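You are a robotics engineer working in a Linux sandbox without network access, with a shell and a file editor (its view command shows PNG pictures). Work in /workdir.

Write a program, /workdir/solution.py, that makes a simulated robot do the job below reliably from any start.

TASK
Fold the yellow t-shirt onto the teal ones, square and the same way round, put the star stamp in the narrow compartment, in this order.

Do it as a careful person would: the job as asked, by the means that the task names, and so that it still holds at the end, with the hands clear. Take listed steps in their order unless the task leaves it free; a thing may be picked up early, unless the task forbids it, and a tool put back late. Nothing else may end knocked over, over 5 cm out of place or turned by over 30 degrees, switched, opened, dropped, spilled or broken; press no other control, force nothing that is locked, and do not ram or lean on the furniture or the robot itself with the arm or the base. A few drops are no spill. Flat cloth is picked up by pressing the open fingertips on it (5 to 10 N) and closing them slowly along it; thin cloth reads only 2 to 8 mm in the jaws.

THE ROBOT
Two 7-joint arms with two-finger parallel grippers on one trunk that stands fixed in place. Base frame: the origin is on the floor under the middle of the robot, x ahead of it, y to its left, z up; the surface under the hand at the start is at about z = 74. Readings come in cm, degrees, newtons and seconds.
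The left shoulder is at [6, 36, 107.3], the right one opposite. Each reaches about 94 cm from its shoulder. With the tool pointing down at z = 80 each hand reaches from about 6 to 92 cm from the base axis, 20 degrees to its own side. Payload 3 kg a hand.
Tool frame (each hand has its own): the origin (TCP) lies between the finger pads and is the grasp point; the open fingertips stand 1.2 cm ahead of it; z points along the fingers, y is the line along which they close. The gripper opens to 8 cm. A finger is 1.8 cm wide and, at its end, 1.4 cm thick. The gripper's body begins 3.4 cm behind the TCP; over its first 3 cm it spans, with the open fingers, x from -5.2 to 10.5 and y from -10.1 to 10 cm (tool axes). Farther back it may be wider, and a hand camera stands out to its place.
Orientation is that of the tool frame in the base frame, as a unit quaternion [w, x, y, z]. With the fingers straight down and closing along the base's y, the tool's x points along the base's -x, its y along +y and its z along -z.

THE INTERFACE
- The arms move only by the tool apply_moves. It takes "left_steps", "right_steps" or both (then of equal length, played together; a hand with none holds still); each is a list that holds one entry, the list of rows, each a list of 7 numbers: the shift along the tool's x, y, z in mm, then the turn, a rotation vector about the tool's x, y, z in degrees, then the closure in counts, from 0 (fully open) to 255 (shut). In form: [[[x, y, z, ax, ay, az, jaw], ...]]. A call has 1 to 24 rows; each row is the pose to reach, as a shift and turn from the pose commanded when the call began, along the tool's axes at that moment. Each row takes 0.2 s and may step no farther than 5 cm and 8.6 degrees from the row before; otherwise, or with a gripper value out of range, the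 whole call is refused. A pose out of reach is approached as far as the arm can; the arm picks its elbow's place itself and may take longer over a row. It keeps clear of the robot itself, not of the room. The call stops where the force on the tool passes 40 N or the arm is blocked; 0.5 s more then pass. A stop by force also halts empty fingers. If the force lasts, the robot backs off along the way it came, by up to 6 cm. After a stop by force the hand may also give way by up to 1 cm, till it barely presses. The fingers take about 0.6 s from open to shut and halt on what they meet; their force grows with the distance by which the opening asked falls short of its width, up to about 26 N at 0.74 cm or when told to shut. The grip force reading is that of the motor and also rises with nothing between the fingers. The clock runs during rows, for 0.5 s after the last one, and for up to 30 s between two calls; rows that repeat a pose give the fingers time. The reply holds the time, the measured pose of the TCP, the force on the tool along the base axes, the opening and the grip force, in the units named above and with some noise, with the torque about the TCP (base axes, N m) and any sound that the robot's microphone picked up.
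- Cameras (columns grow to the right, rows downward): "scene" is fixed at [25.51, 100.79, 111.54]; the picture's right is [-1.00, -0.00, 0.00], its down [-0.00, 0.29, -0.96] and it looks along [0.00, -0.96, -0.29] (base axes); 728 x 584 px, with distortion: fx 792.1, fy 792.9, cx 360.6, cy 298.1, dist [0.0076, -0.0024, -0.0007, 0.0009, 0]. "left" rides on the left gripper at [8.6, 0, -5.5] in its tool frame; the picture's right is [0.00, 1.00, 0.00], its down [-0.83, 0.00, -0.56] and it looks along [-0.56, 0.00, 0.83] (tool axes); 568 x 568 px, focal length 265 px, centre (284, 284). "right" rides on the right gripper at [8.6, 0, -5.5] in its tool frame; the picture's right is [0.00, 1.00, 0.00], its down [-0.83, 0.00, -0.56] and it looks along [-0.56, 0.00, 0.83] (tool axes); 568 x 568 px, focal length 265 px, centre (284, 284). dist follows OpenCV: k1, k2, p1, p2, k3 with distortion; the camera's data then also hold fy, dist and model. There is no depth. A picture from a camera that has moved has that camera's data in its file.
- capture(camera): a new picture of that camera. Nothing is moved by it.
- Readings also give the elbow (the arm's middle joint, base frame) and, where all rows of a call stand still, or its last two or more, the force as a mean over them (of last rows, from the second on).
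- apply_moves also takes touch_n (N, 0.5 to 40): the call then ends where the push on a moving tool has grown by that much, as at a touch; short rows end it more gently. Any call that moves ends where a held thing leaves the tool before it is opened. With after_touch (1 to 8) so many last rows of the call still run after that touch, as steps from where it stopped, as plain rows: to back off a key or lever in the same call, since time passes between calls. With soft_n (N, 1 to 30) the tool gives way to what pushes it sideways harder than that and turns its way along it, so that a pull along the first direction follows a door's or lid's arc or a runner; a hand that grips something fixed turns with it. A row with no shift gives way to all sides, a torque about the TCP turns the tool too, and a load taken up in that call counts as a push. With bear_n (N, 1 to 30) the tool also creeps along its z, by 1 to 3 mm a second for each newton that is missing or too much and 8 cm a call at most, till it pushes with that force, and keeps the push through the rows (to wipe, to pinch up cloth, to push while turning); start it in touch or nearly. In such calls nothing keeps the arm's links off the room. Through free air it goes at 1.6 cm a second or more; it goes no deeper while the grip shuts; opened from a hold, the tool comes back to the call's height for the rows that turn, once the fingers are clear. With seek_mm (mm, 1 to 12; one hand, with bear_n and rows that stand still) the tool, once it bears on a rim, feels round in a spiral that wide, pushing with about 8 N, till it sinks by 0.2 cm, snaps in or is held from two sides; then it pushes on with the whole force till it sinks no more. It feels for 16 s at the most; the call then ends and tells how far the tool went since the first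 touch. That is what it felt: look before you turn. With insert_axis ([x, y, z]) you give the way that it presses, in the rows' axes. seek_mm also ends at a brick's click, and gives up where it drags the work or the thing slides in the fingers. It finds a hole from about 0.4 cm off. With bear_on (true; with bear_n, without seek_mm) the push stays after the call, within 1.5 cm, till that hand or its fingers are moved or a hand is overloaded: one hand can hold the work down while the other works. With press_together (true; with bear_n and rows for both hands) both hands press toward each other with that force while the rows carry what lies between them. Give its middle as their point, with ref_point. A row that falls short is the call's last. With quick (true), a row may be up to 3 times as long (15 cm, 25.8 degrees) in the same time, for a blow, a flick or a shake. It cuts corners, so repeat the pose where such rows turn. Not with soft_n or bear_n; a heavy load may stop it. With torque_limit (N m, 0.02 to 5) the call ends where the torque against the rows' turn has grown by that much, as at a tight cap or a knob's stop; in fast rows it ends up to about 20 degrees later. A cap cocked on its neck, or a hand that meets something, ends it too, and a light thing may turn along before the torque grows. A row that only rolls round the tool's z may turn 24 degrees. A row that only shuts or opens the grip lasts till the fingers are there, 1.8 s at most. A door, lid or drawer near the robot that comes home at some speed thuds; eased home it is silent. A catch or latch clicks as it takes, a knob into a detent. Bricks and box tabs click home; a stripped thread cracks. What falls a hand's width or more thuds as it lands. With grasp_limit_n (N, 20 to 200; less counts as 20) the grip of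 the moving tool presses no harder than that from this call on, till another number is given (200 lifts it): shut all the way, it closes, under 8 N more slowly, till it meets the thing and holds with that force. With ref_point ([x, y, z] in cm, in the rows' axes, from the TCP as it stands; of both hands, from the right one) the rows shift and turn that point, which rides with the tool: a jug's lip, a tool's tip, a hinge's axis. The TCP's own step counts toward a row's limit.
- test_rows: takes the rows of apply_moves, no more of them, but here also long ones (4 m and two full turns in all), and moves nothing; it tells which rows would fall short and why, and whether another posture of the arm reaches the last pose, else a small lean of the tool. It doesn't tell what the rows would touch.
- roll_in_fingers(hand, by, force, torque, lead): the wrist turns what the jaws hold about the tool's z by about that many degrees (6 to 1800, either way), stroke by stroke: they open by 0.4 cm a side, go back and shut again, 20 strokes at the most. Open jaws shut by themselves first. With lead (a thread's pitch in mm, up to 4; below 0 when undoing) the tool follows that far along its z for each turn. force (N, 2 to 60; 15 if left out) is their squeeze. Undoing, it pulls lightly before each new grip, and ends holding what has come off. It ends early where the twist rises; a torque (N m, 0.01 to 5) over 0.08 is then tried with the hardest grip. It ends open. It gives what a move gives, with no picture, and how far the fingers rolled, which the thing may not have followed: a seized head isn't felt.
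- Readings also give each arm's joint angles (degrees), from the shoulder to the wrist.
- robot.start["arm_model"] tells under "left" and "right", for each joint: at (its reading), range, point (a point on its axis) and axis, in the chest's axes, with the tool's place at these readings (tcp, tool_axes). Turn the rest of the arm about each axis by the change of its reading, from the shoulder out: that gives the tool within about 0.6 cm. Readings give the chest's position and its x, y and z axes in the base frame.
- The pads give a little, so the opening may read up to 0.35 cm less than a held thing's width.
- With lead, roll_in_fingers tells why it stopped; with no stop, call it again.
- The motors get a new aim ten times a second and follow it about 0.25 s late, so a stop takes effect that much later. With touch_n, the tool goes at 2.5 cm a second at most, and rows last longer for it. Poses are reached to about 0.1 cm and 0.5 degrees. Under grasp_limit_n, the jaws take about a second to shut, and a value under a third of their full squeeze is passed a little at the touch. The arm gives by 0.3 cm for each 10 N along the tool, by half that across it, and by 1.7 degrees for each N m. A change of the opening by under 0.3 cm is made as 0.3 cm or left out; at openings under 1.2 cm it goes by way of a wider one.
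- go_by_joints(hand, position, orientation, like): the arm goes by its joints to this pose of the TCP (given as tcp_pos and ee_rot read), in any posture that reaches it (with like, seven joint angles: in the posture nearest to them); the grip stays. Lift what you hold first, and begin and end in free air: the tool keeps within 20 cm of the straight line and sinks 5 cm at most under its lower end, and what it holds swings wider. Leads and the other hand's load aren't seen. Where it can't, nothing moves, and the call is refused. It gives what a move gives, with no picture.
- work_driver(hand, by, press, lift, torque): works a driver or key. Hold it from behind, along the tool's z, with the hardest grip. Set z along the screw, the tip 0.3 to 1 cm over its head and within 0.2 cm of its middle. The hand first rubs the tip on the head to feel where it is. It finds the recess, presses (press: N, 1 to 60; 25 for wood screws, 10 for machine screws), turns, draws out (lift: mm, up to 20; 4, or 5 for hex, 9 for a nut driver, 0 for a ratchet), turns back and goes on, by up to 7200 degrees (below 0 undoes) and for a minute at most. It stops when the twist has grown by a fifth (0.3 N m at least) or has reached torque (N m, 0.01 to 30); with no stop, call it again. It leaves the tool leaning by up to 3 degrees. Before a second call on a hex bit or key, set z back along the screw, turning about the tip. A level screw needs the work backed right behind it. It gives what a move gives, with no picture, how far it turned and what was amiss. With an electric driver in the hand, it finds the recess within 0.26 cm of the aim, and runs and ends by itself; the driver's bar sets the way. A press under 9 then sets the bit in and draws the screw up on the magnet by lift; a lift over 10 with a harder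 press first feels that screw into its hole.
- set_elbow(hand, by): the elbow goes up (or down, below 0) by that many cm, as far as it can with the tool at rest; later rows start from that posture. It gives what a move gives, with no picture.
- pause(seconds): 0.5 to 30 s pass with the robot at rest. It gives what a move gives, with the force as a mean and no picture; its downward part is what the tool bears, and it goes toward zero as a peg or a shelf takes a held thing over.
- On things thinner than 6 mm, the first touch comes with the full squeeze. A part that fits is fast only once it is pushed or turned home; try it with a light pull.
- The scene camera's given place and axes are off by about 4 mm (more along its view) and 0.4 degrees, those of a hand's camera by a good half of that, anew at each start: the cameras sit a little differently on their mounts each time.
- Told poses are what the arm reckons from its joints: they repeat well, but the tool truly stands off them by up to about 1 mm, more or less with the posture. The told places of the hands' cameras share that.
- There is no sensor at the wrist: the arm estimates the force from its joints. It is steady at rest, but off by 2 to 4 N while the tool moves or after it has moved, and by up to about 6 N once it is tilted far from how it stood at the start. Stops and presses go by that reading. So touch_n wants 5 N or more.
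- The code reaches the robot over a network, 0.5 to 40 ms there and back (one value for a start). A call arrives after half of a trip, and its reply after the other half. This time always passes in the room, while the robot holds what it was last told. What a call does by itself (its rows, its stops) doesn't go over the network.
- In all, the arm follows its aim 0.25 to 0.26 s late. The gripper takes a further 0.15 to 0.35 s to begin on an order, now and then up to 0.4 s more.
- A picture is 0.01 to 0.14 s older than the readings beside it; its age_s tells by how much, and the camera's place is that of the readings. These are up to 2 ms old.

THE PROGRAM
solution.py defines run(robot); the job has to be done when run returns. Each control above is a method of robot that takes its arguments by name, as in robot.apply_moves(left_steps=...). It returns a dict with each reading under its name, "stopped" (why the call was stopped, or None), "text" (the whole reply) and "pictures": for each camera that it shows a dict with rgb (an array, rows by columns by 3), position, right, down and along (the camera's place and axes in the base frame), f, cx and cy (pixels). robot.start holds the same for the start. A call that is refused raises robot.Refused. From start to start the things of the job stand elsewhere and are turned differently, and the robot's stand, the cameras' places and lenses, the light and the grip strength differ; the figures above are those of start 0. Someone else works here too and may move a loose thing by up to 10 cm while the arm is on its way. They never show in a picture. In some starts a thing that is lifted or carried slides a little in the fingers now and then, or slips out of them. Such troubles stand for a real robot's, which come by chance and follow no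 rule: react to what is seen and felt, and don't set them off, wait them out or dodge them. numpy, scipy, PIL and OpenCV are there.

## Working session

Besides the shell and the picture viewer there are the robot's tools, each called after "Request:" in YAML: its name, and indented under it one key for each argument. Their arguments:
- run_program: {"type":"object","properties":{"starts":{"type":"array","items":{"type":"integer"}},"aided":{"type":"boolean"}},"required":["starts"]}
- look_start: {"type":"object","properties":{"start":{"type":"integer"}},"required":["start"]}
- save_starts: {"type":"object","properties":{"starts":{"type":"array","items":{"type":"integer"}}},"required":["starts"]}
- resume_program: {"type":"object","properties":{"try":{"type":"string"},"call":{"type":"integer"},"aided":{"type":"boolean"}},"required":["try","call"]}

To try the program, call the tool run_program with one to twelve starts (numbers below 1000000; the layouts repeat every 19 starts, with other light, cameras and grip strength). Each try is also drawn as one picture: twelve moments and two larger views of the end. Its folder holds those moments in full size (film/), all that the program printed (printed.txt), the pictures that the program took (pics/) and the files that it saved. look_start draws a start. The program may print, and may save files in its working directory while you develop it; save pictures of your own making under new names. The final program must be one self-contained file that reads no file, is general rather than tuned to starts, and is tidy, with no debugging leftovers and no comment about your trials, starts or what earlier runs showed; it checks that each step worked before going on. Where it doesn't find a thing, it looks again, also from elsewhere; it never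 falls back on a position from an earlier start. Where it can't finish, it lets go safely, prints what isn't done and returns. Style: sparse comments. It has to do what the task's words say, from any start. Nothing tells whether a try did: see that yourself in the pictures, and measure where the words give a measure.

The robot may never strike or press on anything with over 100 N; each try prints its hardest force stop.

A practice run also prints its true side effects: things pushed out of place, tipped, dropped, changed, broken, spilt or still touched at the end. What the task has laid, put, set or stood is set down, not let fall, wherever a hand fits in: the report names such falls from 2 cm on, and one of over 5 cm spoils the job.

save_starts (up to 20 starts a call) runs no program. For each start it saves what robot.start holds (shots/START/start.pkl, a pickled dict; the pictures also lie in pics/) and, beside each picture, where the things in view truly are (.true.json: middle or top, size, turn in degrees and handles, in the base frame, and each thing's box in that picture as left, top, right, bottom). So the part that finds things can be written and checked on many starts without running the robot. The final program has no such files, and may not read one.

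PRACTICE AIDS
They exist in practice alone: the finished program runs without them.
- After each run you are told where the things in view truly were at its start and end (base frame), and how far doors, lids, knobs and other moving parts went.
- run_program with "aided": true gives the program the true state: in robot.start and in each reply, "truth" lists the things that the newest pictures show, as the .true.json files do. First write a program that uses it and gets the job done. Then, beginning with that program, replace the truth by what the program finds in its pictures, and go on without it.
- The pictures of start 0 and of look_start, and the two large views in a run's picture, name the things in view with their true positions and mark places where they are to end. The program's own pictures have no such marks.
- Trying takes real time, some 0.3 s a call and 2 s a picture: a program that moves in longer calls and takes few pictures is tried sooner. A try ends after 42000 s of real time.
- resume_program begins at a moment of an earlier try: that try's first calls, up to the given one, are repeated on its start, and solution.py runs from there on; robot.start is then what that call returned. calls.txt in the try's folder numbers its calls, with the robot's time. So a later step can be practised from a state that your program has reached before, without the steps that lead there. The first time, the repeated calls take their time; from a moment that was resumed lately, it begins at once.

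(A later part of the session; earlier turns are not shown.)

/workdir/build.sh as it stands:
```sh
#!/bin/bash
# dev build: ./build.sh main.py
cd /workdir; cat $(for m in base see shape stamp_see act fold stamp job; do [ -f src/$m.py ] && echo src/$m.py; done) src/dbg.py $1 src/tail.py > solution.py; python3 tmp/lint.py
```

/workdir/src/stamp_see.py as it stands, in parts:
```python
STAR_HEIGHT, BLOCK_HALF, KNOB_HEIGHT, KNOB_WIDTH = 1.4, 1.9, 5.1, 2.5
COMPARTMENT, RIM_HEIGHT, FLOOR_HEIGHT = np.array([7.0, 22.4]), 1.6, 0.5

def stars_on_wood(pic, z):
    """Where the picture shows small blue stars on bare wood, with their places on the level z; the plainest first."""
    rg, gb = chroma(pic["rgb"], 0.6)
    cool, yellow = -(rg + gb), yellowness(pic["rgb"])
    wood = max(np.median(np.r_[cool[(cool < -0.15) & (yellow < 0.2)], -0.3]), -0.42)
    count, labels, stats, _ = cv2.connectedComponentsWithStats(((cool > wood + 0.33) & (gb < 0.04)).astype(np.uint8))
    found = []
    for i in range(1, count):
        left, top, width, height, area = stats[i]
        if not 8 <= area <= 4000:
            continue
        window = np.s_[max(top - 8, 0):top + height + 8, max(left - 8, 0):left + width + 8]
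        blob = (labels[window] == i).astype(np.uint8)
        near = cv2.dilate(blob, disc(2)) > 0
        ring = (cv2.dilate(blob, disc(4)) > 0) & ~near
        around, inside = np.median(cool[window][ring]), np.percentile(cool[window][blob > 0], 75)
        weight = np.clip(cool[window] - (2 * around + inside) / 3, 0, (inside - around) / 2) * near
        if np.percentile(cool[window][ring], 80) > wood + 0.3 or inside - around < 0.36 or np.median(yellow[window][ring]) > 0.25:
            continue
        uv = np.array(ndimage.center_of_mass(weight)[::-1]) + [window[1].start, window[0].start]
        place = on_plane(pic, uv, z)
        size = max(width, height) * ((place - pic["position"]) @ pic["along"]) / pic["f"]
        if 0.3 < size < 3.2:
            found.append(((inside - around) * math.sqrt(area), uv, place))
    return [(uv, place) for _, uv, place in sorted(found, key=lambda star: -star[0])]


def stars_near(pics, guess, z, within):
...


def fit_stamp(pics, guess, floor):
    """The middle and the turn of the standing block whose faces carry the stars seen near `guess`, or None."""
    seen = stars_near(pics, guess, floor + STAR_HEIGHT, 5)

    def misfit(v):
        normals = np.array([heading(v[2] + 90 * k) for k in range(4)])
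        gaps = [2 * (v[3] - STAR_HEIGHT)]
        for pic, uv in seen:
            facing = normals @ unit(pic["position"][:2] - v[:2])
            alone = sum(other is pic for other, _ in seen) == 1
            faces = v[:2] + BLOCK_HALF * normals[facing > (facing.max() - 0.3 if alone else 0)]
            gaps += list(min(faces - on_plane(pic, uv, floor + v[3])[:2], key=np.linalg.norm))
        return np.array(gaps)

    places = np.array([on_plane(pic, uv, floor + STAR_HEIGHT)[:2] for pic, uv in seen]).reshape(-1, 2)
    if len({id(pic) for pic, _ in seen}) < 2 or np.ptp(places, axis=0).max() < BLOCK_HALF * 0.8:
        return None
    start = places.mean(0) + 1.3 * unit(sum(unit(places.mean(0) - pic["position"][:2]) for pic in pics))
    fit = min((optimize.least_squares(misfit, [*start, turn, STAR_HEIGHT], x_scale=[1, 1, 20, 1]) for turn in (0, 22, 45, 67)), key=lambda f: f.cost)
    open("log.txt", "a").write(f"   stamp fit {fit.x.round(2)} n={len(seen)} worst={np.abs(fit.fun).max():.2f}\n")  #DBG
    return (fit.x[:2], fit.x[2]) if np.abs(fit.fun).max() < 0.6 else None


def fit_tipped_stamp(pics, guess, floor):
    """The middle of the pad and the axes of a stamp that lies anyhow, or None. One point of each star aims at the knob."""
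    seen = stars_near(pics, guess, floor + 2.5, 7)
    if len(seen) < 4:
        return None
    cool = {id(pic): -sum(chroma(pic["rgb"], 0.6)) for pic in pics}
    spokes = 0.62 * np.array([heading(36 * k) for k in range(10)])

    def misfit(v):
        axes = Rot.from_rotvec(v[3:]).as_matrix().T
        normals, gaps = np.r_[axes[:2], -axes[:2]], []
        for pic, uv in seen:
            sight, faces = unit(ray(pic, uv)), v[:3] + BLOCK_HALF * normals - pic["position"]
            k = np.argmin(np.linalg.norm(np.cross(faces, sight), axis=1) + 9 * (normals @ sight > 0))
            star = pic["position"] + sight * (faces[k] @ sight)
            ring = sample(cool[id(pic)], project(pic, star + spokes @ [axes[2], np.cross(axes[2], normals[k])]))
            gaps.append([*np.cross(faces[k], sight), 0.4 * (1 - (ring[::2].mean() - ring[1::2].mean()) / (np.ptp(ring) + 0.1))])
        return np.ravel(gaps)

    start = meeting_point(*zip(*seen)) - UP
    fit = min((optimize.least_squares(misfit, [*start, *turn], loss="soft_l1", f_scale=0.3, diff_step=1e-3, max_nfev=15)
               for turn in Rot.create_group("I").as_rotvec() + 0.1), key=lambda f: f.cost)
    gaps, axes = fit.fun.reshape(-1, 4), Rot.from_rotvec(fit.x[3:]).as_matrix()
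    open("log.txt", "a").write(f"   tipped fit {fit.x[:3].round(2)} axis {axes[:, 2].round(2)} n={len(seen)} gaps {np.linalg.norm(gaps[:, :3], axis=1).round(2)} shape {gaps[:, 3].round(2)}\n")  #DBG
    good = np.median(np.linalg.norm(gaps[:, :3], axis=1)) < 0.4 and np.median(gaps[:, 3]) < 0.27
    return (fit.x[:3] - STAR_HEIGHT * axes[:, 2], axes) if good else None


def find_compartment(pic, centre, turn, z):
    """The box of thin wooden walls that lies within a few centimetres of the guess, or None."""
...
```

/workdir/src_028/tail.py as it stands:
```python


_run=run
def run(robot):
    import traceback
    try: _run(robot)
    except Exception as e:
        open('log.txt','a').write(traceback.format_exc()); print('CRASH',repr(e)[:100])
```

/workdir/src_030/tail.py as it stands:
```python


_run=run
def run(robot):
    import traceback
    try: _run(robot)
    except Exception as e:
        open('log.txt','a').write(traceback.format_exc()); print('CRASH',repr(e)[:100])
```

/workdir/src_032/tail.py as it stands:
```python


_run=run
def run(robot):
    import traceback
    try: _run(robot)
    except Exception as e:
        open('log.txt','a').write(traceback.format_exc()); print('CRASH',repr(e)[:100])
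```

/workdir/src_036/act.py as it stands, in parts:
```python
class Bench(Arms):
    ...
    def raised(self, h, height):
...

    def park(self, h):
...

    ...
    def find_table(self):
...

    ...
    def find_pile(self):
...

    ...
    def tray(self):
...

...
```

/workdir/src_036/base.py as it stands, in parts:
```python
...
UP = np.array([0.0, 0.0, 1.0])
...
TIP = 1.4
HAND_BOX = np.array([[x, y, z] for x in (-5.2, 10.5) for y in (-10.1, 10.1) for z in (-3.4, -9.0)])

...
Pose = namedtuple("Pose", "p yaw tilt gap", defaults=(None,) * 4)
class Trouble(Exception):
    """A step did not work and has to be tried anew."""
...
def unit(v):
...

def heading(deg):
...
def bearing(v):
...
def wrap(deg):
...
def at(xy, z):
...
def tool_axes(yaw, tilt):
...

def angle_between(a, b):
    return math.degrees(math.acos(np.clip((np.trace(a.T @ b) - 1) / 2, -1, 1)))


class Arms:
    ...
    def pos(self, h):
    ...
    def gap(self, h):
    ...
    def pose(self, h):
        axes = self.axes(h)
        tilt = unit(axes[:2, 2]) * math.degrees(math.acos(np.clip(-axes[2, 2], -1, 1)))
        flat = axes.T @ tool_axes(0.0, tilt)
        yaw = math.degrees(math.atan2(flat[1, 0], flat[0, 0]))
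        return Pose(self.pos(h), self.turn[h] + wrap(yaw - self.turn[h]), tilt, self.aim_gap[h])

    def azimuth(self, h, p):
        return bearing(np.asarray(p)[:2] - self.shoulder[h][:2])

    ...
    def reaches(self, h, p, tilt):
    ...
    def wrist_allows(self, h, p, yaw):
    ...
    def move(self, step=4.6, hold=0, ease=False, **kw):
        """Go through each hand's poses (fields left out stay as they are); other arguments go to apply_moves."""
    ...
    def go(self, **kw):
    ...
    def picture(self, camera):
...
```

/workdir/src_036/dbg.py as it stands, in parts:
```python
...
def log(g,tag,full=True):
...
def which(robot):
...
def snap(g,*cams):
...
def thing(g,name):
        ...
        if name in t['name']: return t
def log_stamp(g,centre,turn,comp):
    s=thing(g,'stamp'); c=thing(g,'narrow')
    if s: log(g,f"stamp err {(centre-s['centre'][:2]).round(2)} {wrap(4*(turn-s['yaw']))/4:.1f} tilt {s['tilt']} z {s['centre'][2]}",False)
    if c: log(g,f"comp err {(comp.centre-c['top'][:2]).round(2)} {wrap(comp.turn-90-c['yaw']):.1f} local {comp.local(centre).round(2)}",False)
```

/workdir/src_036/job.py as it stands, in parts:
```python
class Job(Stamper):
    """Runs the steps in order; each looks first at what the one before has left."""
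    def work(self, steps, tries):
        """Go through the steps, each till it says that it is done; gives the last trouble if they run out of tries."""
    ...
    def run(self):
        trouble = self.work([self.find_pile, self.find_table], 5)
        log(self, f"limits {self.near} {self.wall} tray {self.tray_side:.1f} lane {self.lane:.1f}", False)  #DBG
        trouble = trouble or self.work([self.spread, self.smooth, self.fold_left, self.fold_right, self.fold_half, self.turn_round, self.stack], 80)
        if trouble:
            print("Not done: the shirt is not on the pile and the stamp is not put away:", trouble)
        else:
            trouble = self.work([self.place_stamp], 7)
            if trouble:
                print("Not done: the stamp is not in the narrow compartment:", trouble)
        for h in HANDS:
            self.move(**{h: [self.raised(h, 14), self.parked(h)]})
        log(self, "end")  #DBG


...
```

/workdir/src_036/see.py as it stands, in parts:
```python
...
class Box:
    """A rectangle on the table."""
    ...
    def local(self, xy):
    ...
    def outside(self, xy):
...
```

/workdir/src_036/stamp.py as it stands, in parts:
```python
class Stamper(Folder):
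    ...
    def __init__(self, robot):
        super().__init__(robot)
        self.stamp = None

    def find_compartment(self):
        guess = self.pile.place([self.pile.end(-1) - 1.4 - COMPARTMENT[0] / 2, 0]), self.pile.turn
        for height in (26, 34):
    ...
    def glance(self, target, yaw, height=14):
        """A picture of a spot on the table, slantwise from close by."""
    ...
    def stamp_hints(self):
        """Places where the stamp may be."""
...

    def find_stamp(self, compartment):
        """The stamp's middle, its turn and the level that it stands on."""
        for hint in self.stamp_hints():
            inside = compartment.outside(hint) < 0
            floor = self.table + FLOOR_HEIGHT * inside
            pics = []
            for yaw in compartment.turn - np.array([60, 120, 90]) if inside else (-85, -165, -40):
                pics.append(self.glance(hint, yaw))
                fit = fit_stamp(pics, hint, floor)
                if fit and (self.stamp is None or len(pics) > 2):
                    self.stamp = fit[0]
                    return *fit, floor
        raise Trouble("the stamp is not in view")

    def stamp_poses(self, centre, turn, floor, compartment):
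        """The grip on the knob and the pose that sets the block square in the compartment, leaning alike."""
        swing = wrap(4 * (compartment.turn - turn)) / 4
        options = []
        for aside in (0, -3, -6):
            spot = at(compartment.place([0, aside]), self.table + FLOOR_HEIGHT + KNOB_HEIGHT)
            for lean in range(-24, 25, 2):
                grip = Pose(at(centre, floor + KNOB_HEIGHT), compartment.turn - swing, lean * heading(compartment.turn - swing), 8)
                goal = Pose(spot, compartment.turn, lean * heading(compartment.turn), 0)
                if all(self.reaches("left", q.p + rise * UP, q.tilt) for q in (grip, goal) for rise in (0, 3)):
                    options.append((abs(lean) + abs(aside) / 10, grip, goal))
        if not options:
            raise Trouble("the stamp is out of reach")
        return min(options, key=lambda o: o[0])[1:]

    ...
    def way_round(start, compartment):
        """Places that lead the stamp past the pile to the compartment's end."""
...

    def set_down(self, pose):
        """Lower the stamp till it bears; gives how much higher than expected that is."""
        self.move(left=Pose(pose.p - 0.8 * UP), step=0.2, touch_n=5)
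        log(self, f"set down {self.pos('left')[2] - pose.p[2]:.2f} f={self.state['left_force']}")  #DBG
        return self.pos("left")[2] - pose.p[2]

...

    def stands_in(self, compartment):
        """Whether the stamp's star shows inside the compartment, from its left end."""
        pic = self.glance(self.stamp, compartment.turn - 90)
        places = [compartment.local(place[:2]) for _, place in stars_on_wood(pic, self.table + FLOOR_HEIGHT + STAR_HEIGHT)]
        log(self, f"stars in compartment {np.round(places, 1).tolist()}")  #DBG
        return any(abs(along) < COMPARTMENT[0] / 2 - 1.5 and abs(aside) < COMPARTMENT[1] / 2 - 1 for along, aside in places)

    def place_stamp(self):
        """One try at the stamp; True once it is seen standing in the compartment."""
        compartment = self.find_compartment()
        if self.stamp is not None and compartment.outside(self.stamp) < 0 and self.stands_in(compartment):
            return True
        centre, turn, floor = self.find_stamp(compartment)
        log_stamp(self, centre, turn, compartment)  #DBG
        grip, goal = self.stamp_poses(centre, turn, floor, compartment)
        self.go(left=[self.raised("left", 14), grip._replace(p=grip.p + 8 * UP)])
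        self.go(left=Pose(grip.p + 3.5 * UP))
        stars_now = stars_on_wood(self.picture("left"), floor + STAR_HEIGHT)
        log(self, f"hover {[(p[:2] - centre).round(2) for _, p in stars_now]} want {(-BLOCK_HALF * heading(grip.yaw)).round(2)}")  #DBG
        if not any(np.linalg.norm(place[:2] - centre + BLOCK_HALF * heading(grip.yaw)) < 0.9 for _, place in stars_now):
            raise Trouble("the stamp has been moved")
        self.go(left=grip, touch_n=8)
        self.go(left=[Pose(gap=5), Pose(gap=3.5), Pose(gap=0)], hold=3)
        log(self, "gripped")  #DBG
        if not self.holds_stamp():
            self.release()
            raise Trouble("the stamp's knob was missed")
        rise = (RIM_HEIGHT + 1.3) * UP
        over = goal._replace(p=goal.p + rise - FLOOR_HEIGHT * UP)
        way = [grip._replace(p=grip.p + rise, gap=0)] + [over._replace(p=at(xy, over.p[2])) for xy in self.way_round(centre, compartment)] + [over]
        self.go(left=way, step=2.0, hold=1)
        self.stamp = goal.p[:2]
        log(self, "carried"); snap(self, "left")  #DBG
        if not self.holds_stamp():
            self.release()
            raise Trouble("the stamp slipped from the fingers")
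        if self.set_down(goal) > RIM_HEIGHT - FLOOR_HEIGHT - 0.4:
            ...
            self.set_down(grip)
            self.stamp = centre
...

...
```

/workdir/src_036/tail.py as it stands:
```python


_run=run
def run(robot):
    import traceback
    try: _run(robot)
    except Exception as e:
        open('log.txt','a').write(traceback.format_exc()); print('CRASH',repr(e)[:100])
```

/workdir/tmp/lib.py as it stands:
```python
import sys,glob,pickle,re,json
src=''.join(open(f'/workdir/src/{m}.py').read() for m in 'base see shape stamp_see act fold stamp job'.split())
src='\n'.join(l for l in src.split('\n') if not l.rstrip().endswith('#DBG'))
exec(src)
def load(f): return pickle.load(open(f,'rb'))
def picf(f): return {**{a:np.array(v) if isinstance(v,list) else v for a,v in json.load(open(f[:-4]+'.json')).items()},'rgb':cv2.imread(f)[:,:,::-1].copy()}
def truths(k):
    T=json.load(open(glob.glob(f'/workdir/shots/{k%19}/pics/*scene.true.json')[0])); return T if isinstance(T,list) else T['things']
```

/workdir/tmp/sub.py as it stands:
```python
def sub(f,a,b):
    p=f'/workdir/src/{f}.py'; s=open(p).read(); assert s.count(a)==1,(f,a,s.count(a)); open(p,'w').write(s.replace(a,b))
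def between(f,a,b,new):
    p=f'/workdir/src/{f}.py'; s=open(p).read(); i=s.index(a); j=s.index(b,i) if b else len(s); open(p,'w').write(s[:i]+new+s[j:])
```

```bash
cd /workdir; python3 - <<'E'
exec(open('tmp/sub.py').read())
sub('stamp_see','np.median(gaps[:, 3]) < 0.27','np.median(gaps[:, 3]) < 0.3')
sub('base','''HAND_BOX = np.array([[x, y, z] for x in (-5.2, 10.5) for y in (-10.1, 10.1) for z in (-3.4, -9.0)])''',
'''HAND_BOX = np.array([[x, y, z] for x in np.linspace(-5.2, 10.5, 6) for y in np.linspace(-10.1, 10.1, 8) for z in (-3.4, -9.0)])''')
sub('base','''def angle_between(''','''def pose_of(p, axes, near):
    """The pose with these tool axes, its yaw within half a turn of `near`."""
    tilt = unit(axes[:2, 2]) * math.degrees(math.acos(np.clip(-axes[2, 2], -1, 1)))
    flat = axes.T @ tool_axes(0.0, tilt)
    return Pose(p, near + wrap(bearing(flat[:, 0]) - near), tilt)


def angle_between(''')
between('base','''        axes = self.axes(h)
        tilt = unit''','''    def azimuth''','''        return pose_of(self.pos(h), self.axes(h), self.turn[h])._replace(gap=self.aim_gap[h])

''')
sub('stamp','''        self.stamp = None

''','''        self.stamp = None
        self.placed = False

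''')
between('stamp','''    def find_stamp(self''','''    def stamp_poses''','''    def find_stamp(self, compartment):
        """The middle of the stamp's pad, and its axes."""
        for hint in self.stamp_hints():
            inside = compartment.outside(hint) < 0
            floor = self.table + FLOOR_HEIGHT * inside
            pics = []
            for yaw in compartment.turn - np.array([60, 120, 90, 10]) if inside else (-85, -165, -40, 10):
                pics.append(self.glance(hint, yaw))
                if len(pics) > 1 and not stars_near(pics, hint, floor + STAR_HEIGHT, 7):
                    break
                if len(pics) > (1 if self.stamp is None else 2):
                    fit = fit_stamp(pics, hint, floor) or len(pics) > 2 and fit_tipped_stamp(pics, hint, floor)
                    if fit:
                        self.stamp = fit[0][:2]
                        return fit
        raise Trouble("the stamp is not in view")

''')
sub('stamp_see','''    """The middle and the turn of the standing block whose faces carry the stars seen near `guess`, or None."""''','''    """The middle of the pad and the axes of the standing stamp whose stars are seen near `guess`, or None."""''')
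sub('stamp_see','''    return (fit.x[:2], fit.x[2]) if np.abs(fit.fun).max() < 0.6 else None''','''    return (at(fit.x, floor), turned(fit.x[2])) if np.abs(fit.fun).max() < 0.6 else None''')
sub('stamp_see','''def stars_on_wood(''','''def turned(yaw, pitch=0.0):
    return Rot.from_euler("ZY", [yaw, pitch], degrees=True).as_matrix()


def stars_on_wood(''')
between('stamp','''    def set_down(self, pose):''','''    def stands_in''','''    def free_for(self, pose):
        """Whether the left hand can take this pose and rise from it, clear of the table and the pile."""
        body = pose.p + HAND_BOX @ tool_axes(pose.yaw, pose.tilt).T
        under = np.where(self.pile.outside(body[:, :2]) < 0.5, self.pile.top + 3.5, self.table + 0.7 + RIM_HEIGHT * (self.tray.outside(body[:, :2]) < 1))
        return (self.wrist_allows("left", pose.p, pose.yaw) and all(body[:, 2] > under)
                and all(self.reaches("left", pose.p + rise * UP, pose.tilt) for rise in (0, 5)))

    def righting_poses(self, foot, axes):
        """A grip on the tipped stamp and the pose that stands it on a free spot, or else lays it there ready for that."""
        spot = np.array([max(self.near + 14, 46), self.tray_side - 16])
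        lies = [(yaw, lean) for yaw in range(-180, 60, 30) for lean in (0, -15, 15)] + [(-90, 90), (90, -90)]
        holds = [(point, pitch) for point in (KNOB_HEIGHT, STAR_HEIGHT) for pitch in range(-120, 121, 5) if abs(pitch) >= 60 or point > STAR_HEIGHT]
        options = []
        for point, pitch in holds:
            held = turned(0, -pitch) @ np.diag([-1.0, 1.0, -1.0])
            tcp = point * UP - 0.5 * held[:, 2]
            for own in (axes @ turned(90 * k) for k in range(4)):
                grip = pose_of(foot + own @ tcp, own @ held, -45)
                if np.linalg.norm(grip.tilt) < 46 and self.free_for(grip):
                    for yaw, lean in lies:
                        place = at(spot, self.table + BLOCK_HALF * abs(heading(lean)[1])) + turned(yaw, lean) @ tcp
                        cost = np.linalg.norm(grip.tilt) + abs(pitch - lean) + 2 * abs(lean) + abs(yaw - grip.yaw) / 10
                        options.append((cost, grip, Pose(place, yaw, (pitch - lean) * heading(yaw))))
        for _, grip, goal in sorted(options, key=lambda o: o[0]):
            if np.linalg.norm(goal.tilt) < 41 and self.free_for(goal):
                return grip, goal
        raise Trouble("the tipped stamp is out of reach")

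    def take_stamp(self, grip):
        self.go(left=grip, touch_n=8)
        self.go(left=[Pose(gap=5), Pose(gap=3.5), Pose(gap=0)], hold=3)
        log(self, "gripped")  #DBG
        if not self.holds_stamp():
            self.release()
            raise Trouble("the stamp was missed")

    def holds_stamp(self):
        return self.aim_gap["left"] == 0 and KNOB_WIDTH - 1.0 < self.gap("left") < 2 * BLOCK_HALF + 0.5

    def carry_stamp(self, way):
        stopped = self.move(left=way, step=2.0, hold=1)
        self.stamp = self.pos("left")[:2]
        log(self, "carried"); snap(self, "left")  #DBG
        if not self.holds_stamp():
            self.release()
            raise Trouble("the stamp slipped from the fingers")
        if stopped:
            self.set_down(Pose(self.pos("left") - 5 * UP))
            self.release()
            raise Trouble(stopped)

    def set_down(self, pose):
        """Lower the stamp till it bears; gives how much higher than expected that is."""
        self.move(left=Pose(pose.p - 0.8 * UP), step=0.2, touch_n=5)
        log(self, f"set down {self.pos('left')[2] - pose.p[2]:.2f} f={self.state['left_force']}")  #DBG
        return self.pos("left")[2] - pose.p[2]

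    def release(self):
        self.go(left=[Pose(gap=3.2), Pose(gap=4.5), Pose(gap=6)], hold=2)
        self.go(left=Pose(self.pos("left") + 9 * UP))

    def right_stamp(self, foot, axes, compartment):
        """Take the tipped stamp to the free side of the tray, turning it up on the way."""
        grip, goal = self.righting_poses(foot, axes)
        log(self, f"righting {grip.p.round(1)} {grip.yaw:.0f} {grip.tilt.round()} -> {goal.p.round(1)} {goal.yaw} {goal.tilt.round()}", False)  #DBG
        back = -4 * tool_axes(grip.yaw, grip.tilt)[:, 2]
        self.go(left=[self.raised("left", 14), grip._replace(p=grip.p + back + 7 * UP, gap=6), Pose(grip.p + back)])
        self.take_stamp(grip)
        aside, clear = compartment.local(foot[:2])[1], COMPARTMENT[1] / 2 + 4
        past = self.way_round(foot[:2], compartment) + list(compartment.place([[-2, min(aside, clear)], [-2, -clear]])) if aside > -clear else []
        z = max(self.table + 8.4, grip.p[2] + 2)
        self.carry_stamp([Pose(at(grip.p, z))] + [Pose(at(xy, z), tilt=[0, 0]) for xy in past] + [goal._replace(p=at(goal.p, z)), Pose(goal.p + 1.5 * UP)])
        self.set_down(goal)
        self.release()

''')
between('stamp','''    def place_stamp(self):''',None,'''    def place_stamp(self):
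        """One try at the stamp; True once it is seen standing in the compartment."""
        compartment = self.find_compartment()
        placed, self.placed = self.placed, False
        if placed and self.stands_in(compartment):
            return True
        foot, axes = self.find_stamp(compartment)
        log_stamp(self, foot, axes, compartment)  #DBG
        if axes[2, 2] < 0.98:
            self.right_stamp(foot, axes, compartment)
            return False
        grip, goal = self.stamp_poses(foot, bearing(axes[:, 0]), compartment)
        self.go(left=[self.raised("left", 14), grip._replace(p=grip.p + 8 * UP)])
        self.go(left=Pose(grip.p + 3.5 * UP))
        if not stars_near([self.picture("left")], foot[:2] - BLOCK_HALF * heading(grip.yaw), foot[2] + STAR_HEIGHT, 0.9):
            raise Trouble("the stamp has been moved")
        self.take_stamp(grip)
        rise = (RIM_HEIGHT + 1.3) * UP
        over = goal._replace(p=goal.p + rise - FLOOR_HEIGHT * UP)
        way = [grip._replace(p=grip.p + rise, gap=0)] + [over._replace(p=at(xy, over.p[2])) for xy in self.way_round(foot[:2], compartment)] + [over]
        self.carry_stamp(way)
        self.placed = self.set_down(goal) < RIM_HEIGHT - FLOOR_HEIGHT - 0.4
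        if not self.placed:
            self.carry_stamp([q._replace(p=q.p + UP) for q in way[::-1]])
            self.set_down(grip)
        self.release()
        return False
''')
sub('stamp','def stamp_poses(self, centre, turn, floor, compartment):','def stamp_poses(self, foot, turn, compartment):')
sub('stamp','Pose(at(centre, floor + KNOB_HEIGHT), compartment.turn','Pose(foot + KNOB_HEIGHT * UP, compartment.turn')
sub('job','self.work([self.place_stamp], 7)','self.work([self.place_stamp], 10)')
between('dbg','def log_stamp',None,'''def log_stamp(g,foot,axes,comp):
    s=thing(g,'stamp'); c=thing(g,'narrow')
    if s: log(g,f"stamp err {(foot+3.15*axes[:,2]-s['centre']).round(2)} tilt {math.degrees(math.acos(min(1,axes[2,2]))):.0f}/{s['tilt']}",False)
    if c: log(g,f"comp err {(comp.centre-c['top'][:2]).round(2)} {wrap(comp.turn-90-c['yaw']):.1f} local {comp.local(foot[:2]).round(2)}",False)
''')
E
cat > tmp/e19.py <<'E'


LIMIT=9000
def run(robot):
    g = Job(robot)
    k = which(robot)
    g.find_pile(); g.find_table()
    comp = g.find_compartment()
    for _ in range(3):
        foot, axes = g.find_stamp(comp)
        grip, goal = g.stamp_poses(foot, bearing(axes[:, 0]), comp)
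        g.go(left=[g.raised("left", 14), grip._replace(p=grip.p + 8 * UP)]); g.go(left=Pose(grip.p + 3.5 * UP))
        if stars_near([g.picture("left")], foot[:2] - BLOCK_HALF * heading(grip.yaw), foot[2] + STAR_HEIGHT, 0.9): break
    g.take_stamp(grip)
    g.move(left=Pose(grip.p + 4.5 * UP))
    spots = [((0, 11.6), 0, 0), ((0, 12.8), 0, 0), ((0, 10.0), 0, 0), ((3, 4), 0, 0), ((0, 3), 50, 0), ((0, 9.5), 0, 0), ((2, 19), 55, -60), ((0, 12), 35, -70),
             ((0.5, 6), 50, -70), ((-2.2, 8), 0, 0), ((-1, 7), -45, 0), ((0, 9), 30, 20)]
    own, lean, way = spots[k % len(spots)]
    p = at(comp.place(own), g.table + 8.0)
    g.move(left=Pose(p + 1.5*UP, comp.turn + way + 180*0, [0, 0]), step=3)
    g.move(left=Pose(p, comp.turn + way, -lean * heading(comp.turn + way) * (1 if abs(way) > 50 else -1) * 1.0), step=3)
    g.move(left=[Pose(gap=5), Pose(gap=7)], hold=6)
    g.stamp = g.pos('left')[:2]
    g.move(left=Pose(g.pos('left') + 8 * UP))
    g.park('left'); g.picture('scene')
    s = thing(g, 'stamp'); log(g, f"dropped {s['centre']} tilt {s['tilt']} local {comp.local(np.array(s['centre'][:2])).round(1)}", False)
    r = g.work([g.place_stamp], 10)
    g.park('left'); g.picture('scene')
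    s = thing(g, 'stamp'); log(g, f"RESULT {r} {s['centre']} tilt {s['tilt']} local {comp.local(np.array(s['centre'][:2])).round(1)}", False)
E
./build.sh tmp/e19.py; cat > tmp/k3.py <<'E'
exec(open('/workdir/tmp/lib.py').read())
import time
class R: 
    start=load('/workdir/shots/0/start.pkl'); Refused=Exception
for s in (0,1,3,4,6,8,11):
    pics,t,comp,pile=load(f'runs/037_start{s}/tipped.pkl')
    R.start=load(f'/workdir/shots/{s}/start.pkl')
    g=Job(R); g.near=26; g.pile=Box(pile[0],pile[1],[20.9,17.6]); g.pile.top=77.85
    foot,axes=fit_tipped_stamp(pics[1:5],np.array(t['centre'][:2]),74)
    for it in range(3):
        t0=time.time()
        try: grip,goal=g.righting_poses(foot,axes)
        except Trouble as e: print(s,e); break
        A=tool_axes(goal.yaw,goal.tilt)@tool_axes(grip.yaw,grip.tilt).T
        print(s,'axis',axes[:,2].round(2),'grip',grip.p.round(1),round(grip.yaw),grip.tilt.round(),'pt',round((grip.p-foot)@axes[:,2],1),'goal',goal.p.round(1),goal.yaw,goal.tilt.round(),'-> axis',(A@axes)[:,2].round(2),f'{time.time()-t0:.1f}s')
        foot,axes=goal.p+A@(foot-grip.p),A@axes
        if axes[2,2]>0.9: break
E
python3 tmp/k3.py
```

```text
0 axis [ 0.1   1.   -0.01] grip [36.5 40.  76.2] 84 [ -4. -36.] pt 5.4 goal [46.9 -6.3 79.8] 30 [35. 20.] -> axis [0.22 0.13 0.97] 0.0s
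1 axis [0.28 0.96 0.02] grip [46.  45.4 76.2] 74 [-12. -42.] pt 5.5 goal [46.9 -8.1 79.9] 30 [26. 15.] -> axis [0.22 0.13 0.97] 0.0s
3 the tipped stamp is out of reach
4 axis [-0.91 -0.42  0.  ] grip [41.1 16.7 76.9] -155 [31. 15.] pt 5.4 goal [ 45.1 -14.1  79.8] -150 [-35. -20.] -> axis [-0.22 -0.13  0.97] 0.0s
6 axis [ 0.67 -0.74  0.  ] grip [52.3 35.3 76.2] -48 [-0. -0.] pt 5.1 goal [ 46.  -20.6  76.4] -90 [ 0. -0.] -> axis [-0. -1.  0.] 0.0s
6 axis [-0. -1.  0.] grip [ 46.  -20.6  76.4] -90 [-0. -0.] pt 5.1 goal [ 46.  -20.6  76.4] -90 [ 0. -0.] -> axis [-0. -1. -0.] 0.0s
6 axis [-0. -1. -0.] grip [ 46.  -20.6  76.4] -90 [0. 0.] pt 5.1 goal [ 46.  -20.6  76.4] -90 [ 0. -0.] -> axis [-0. -1.  0.] 0.0s
8 the tipped stamp is out of reach
11 axis [-0.08 -0.38  0.92] grip [34.1 25.1 80.3] -77 [ 5. 22.] pt 5.6 goal [ 46.  -14.2  79.6] -90 [ 0. -0.] -> axis [-0. -0.  1.] 0.0s
```

```bash
cd /workdir && ls && wc -l src/*.py && cat build.sh
```

```text
__pycache__
build.sh
pics
runs
shots
solution.py
src
src_028
src_030
src_032
src_036
start0
tmp
  255 src/act.py
  217 src/base.py
   63 src/dbg.py
  381 src/fold.py
   40 src/job.py
  326 src/see.py
  119 src/shape.py
  192 src/stamp.py
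  118 src/stamp_see.py
    8 src/tail.py
 1719 total
#!/bin/bash
# dev build: ./build.sh main.py
cd /workdir; cat $(for m in base see shape stamp_see act fold stamp job; do [ -f src/$m.py ] && echo src/$m.py; done) src/dbg.py $1 src/tail.py > solution.py; python3 tmp/lint.py
```

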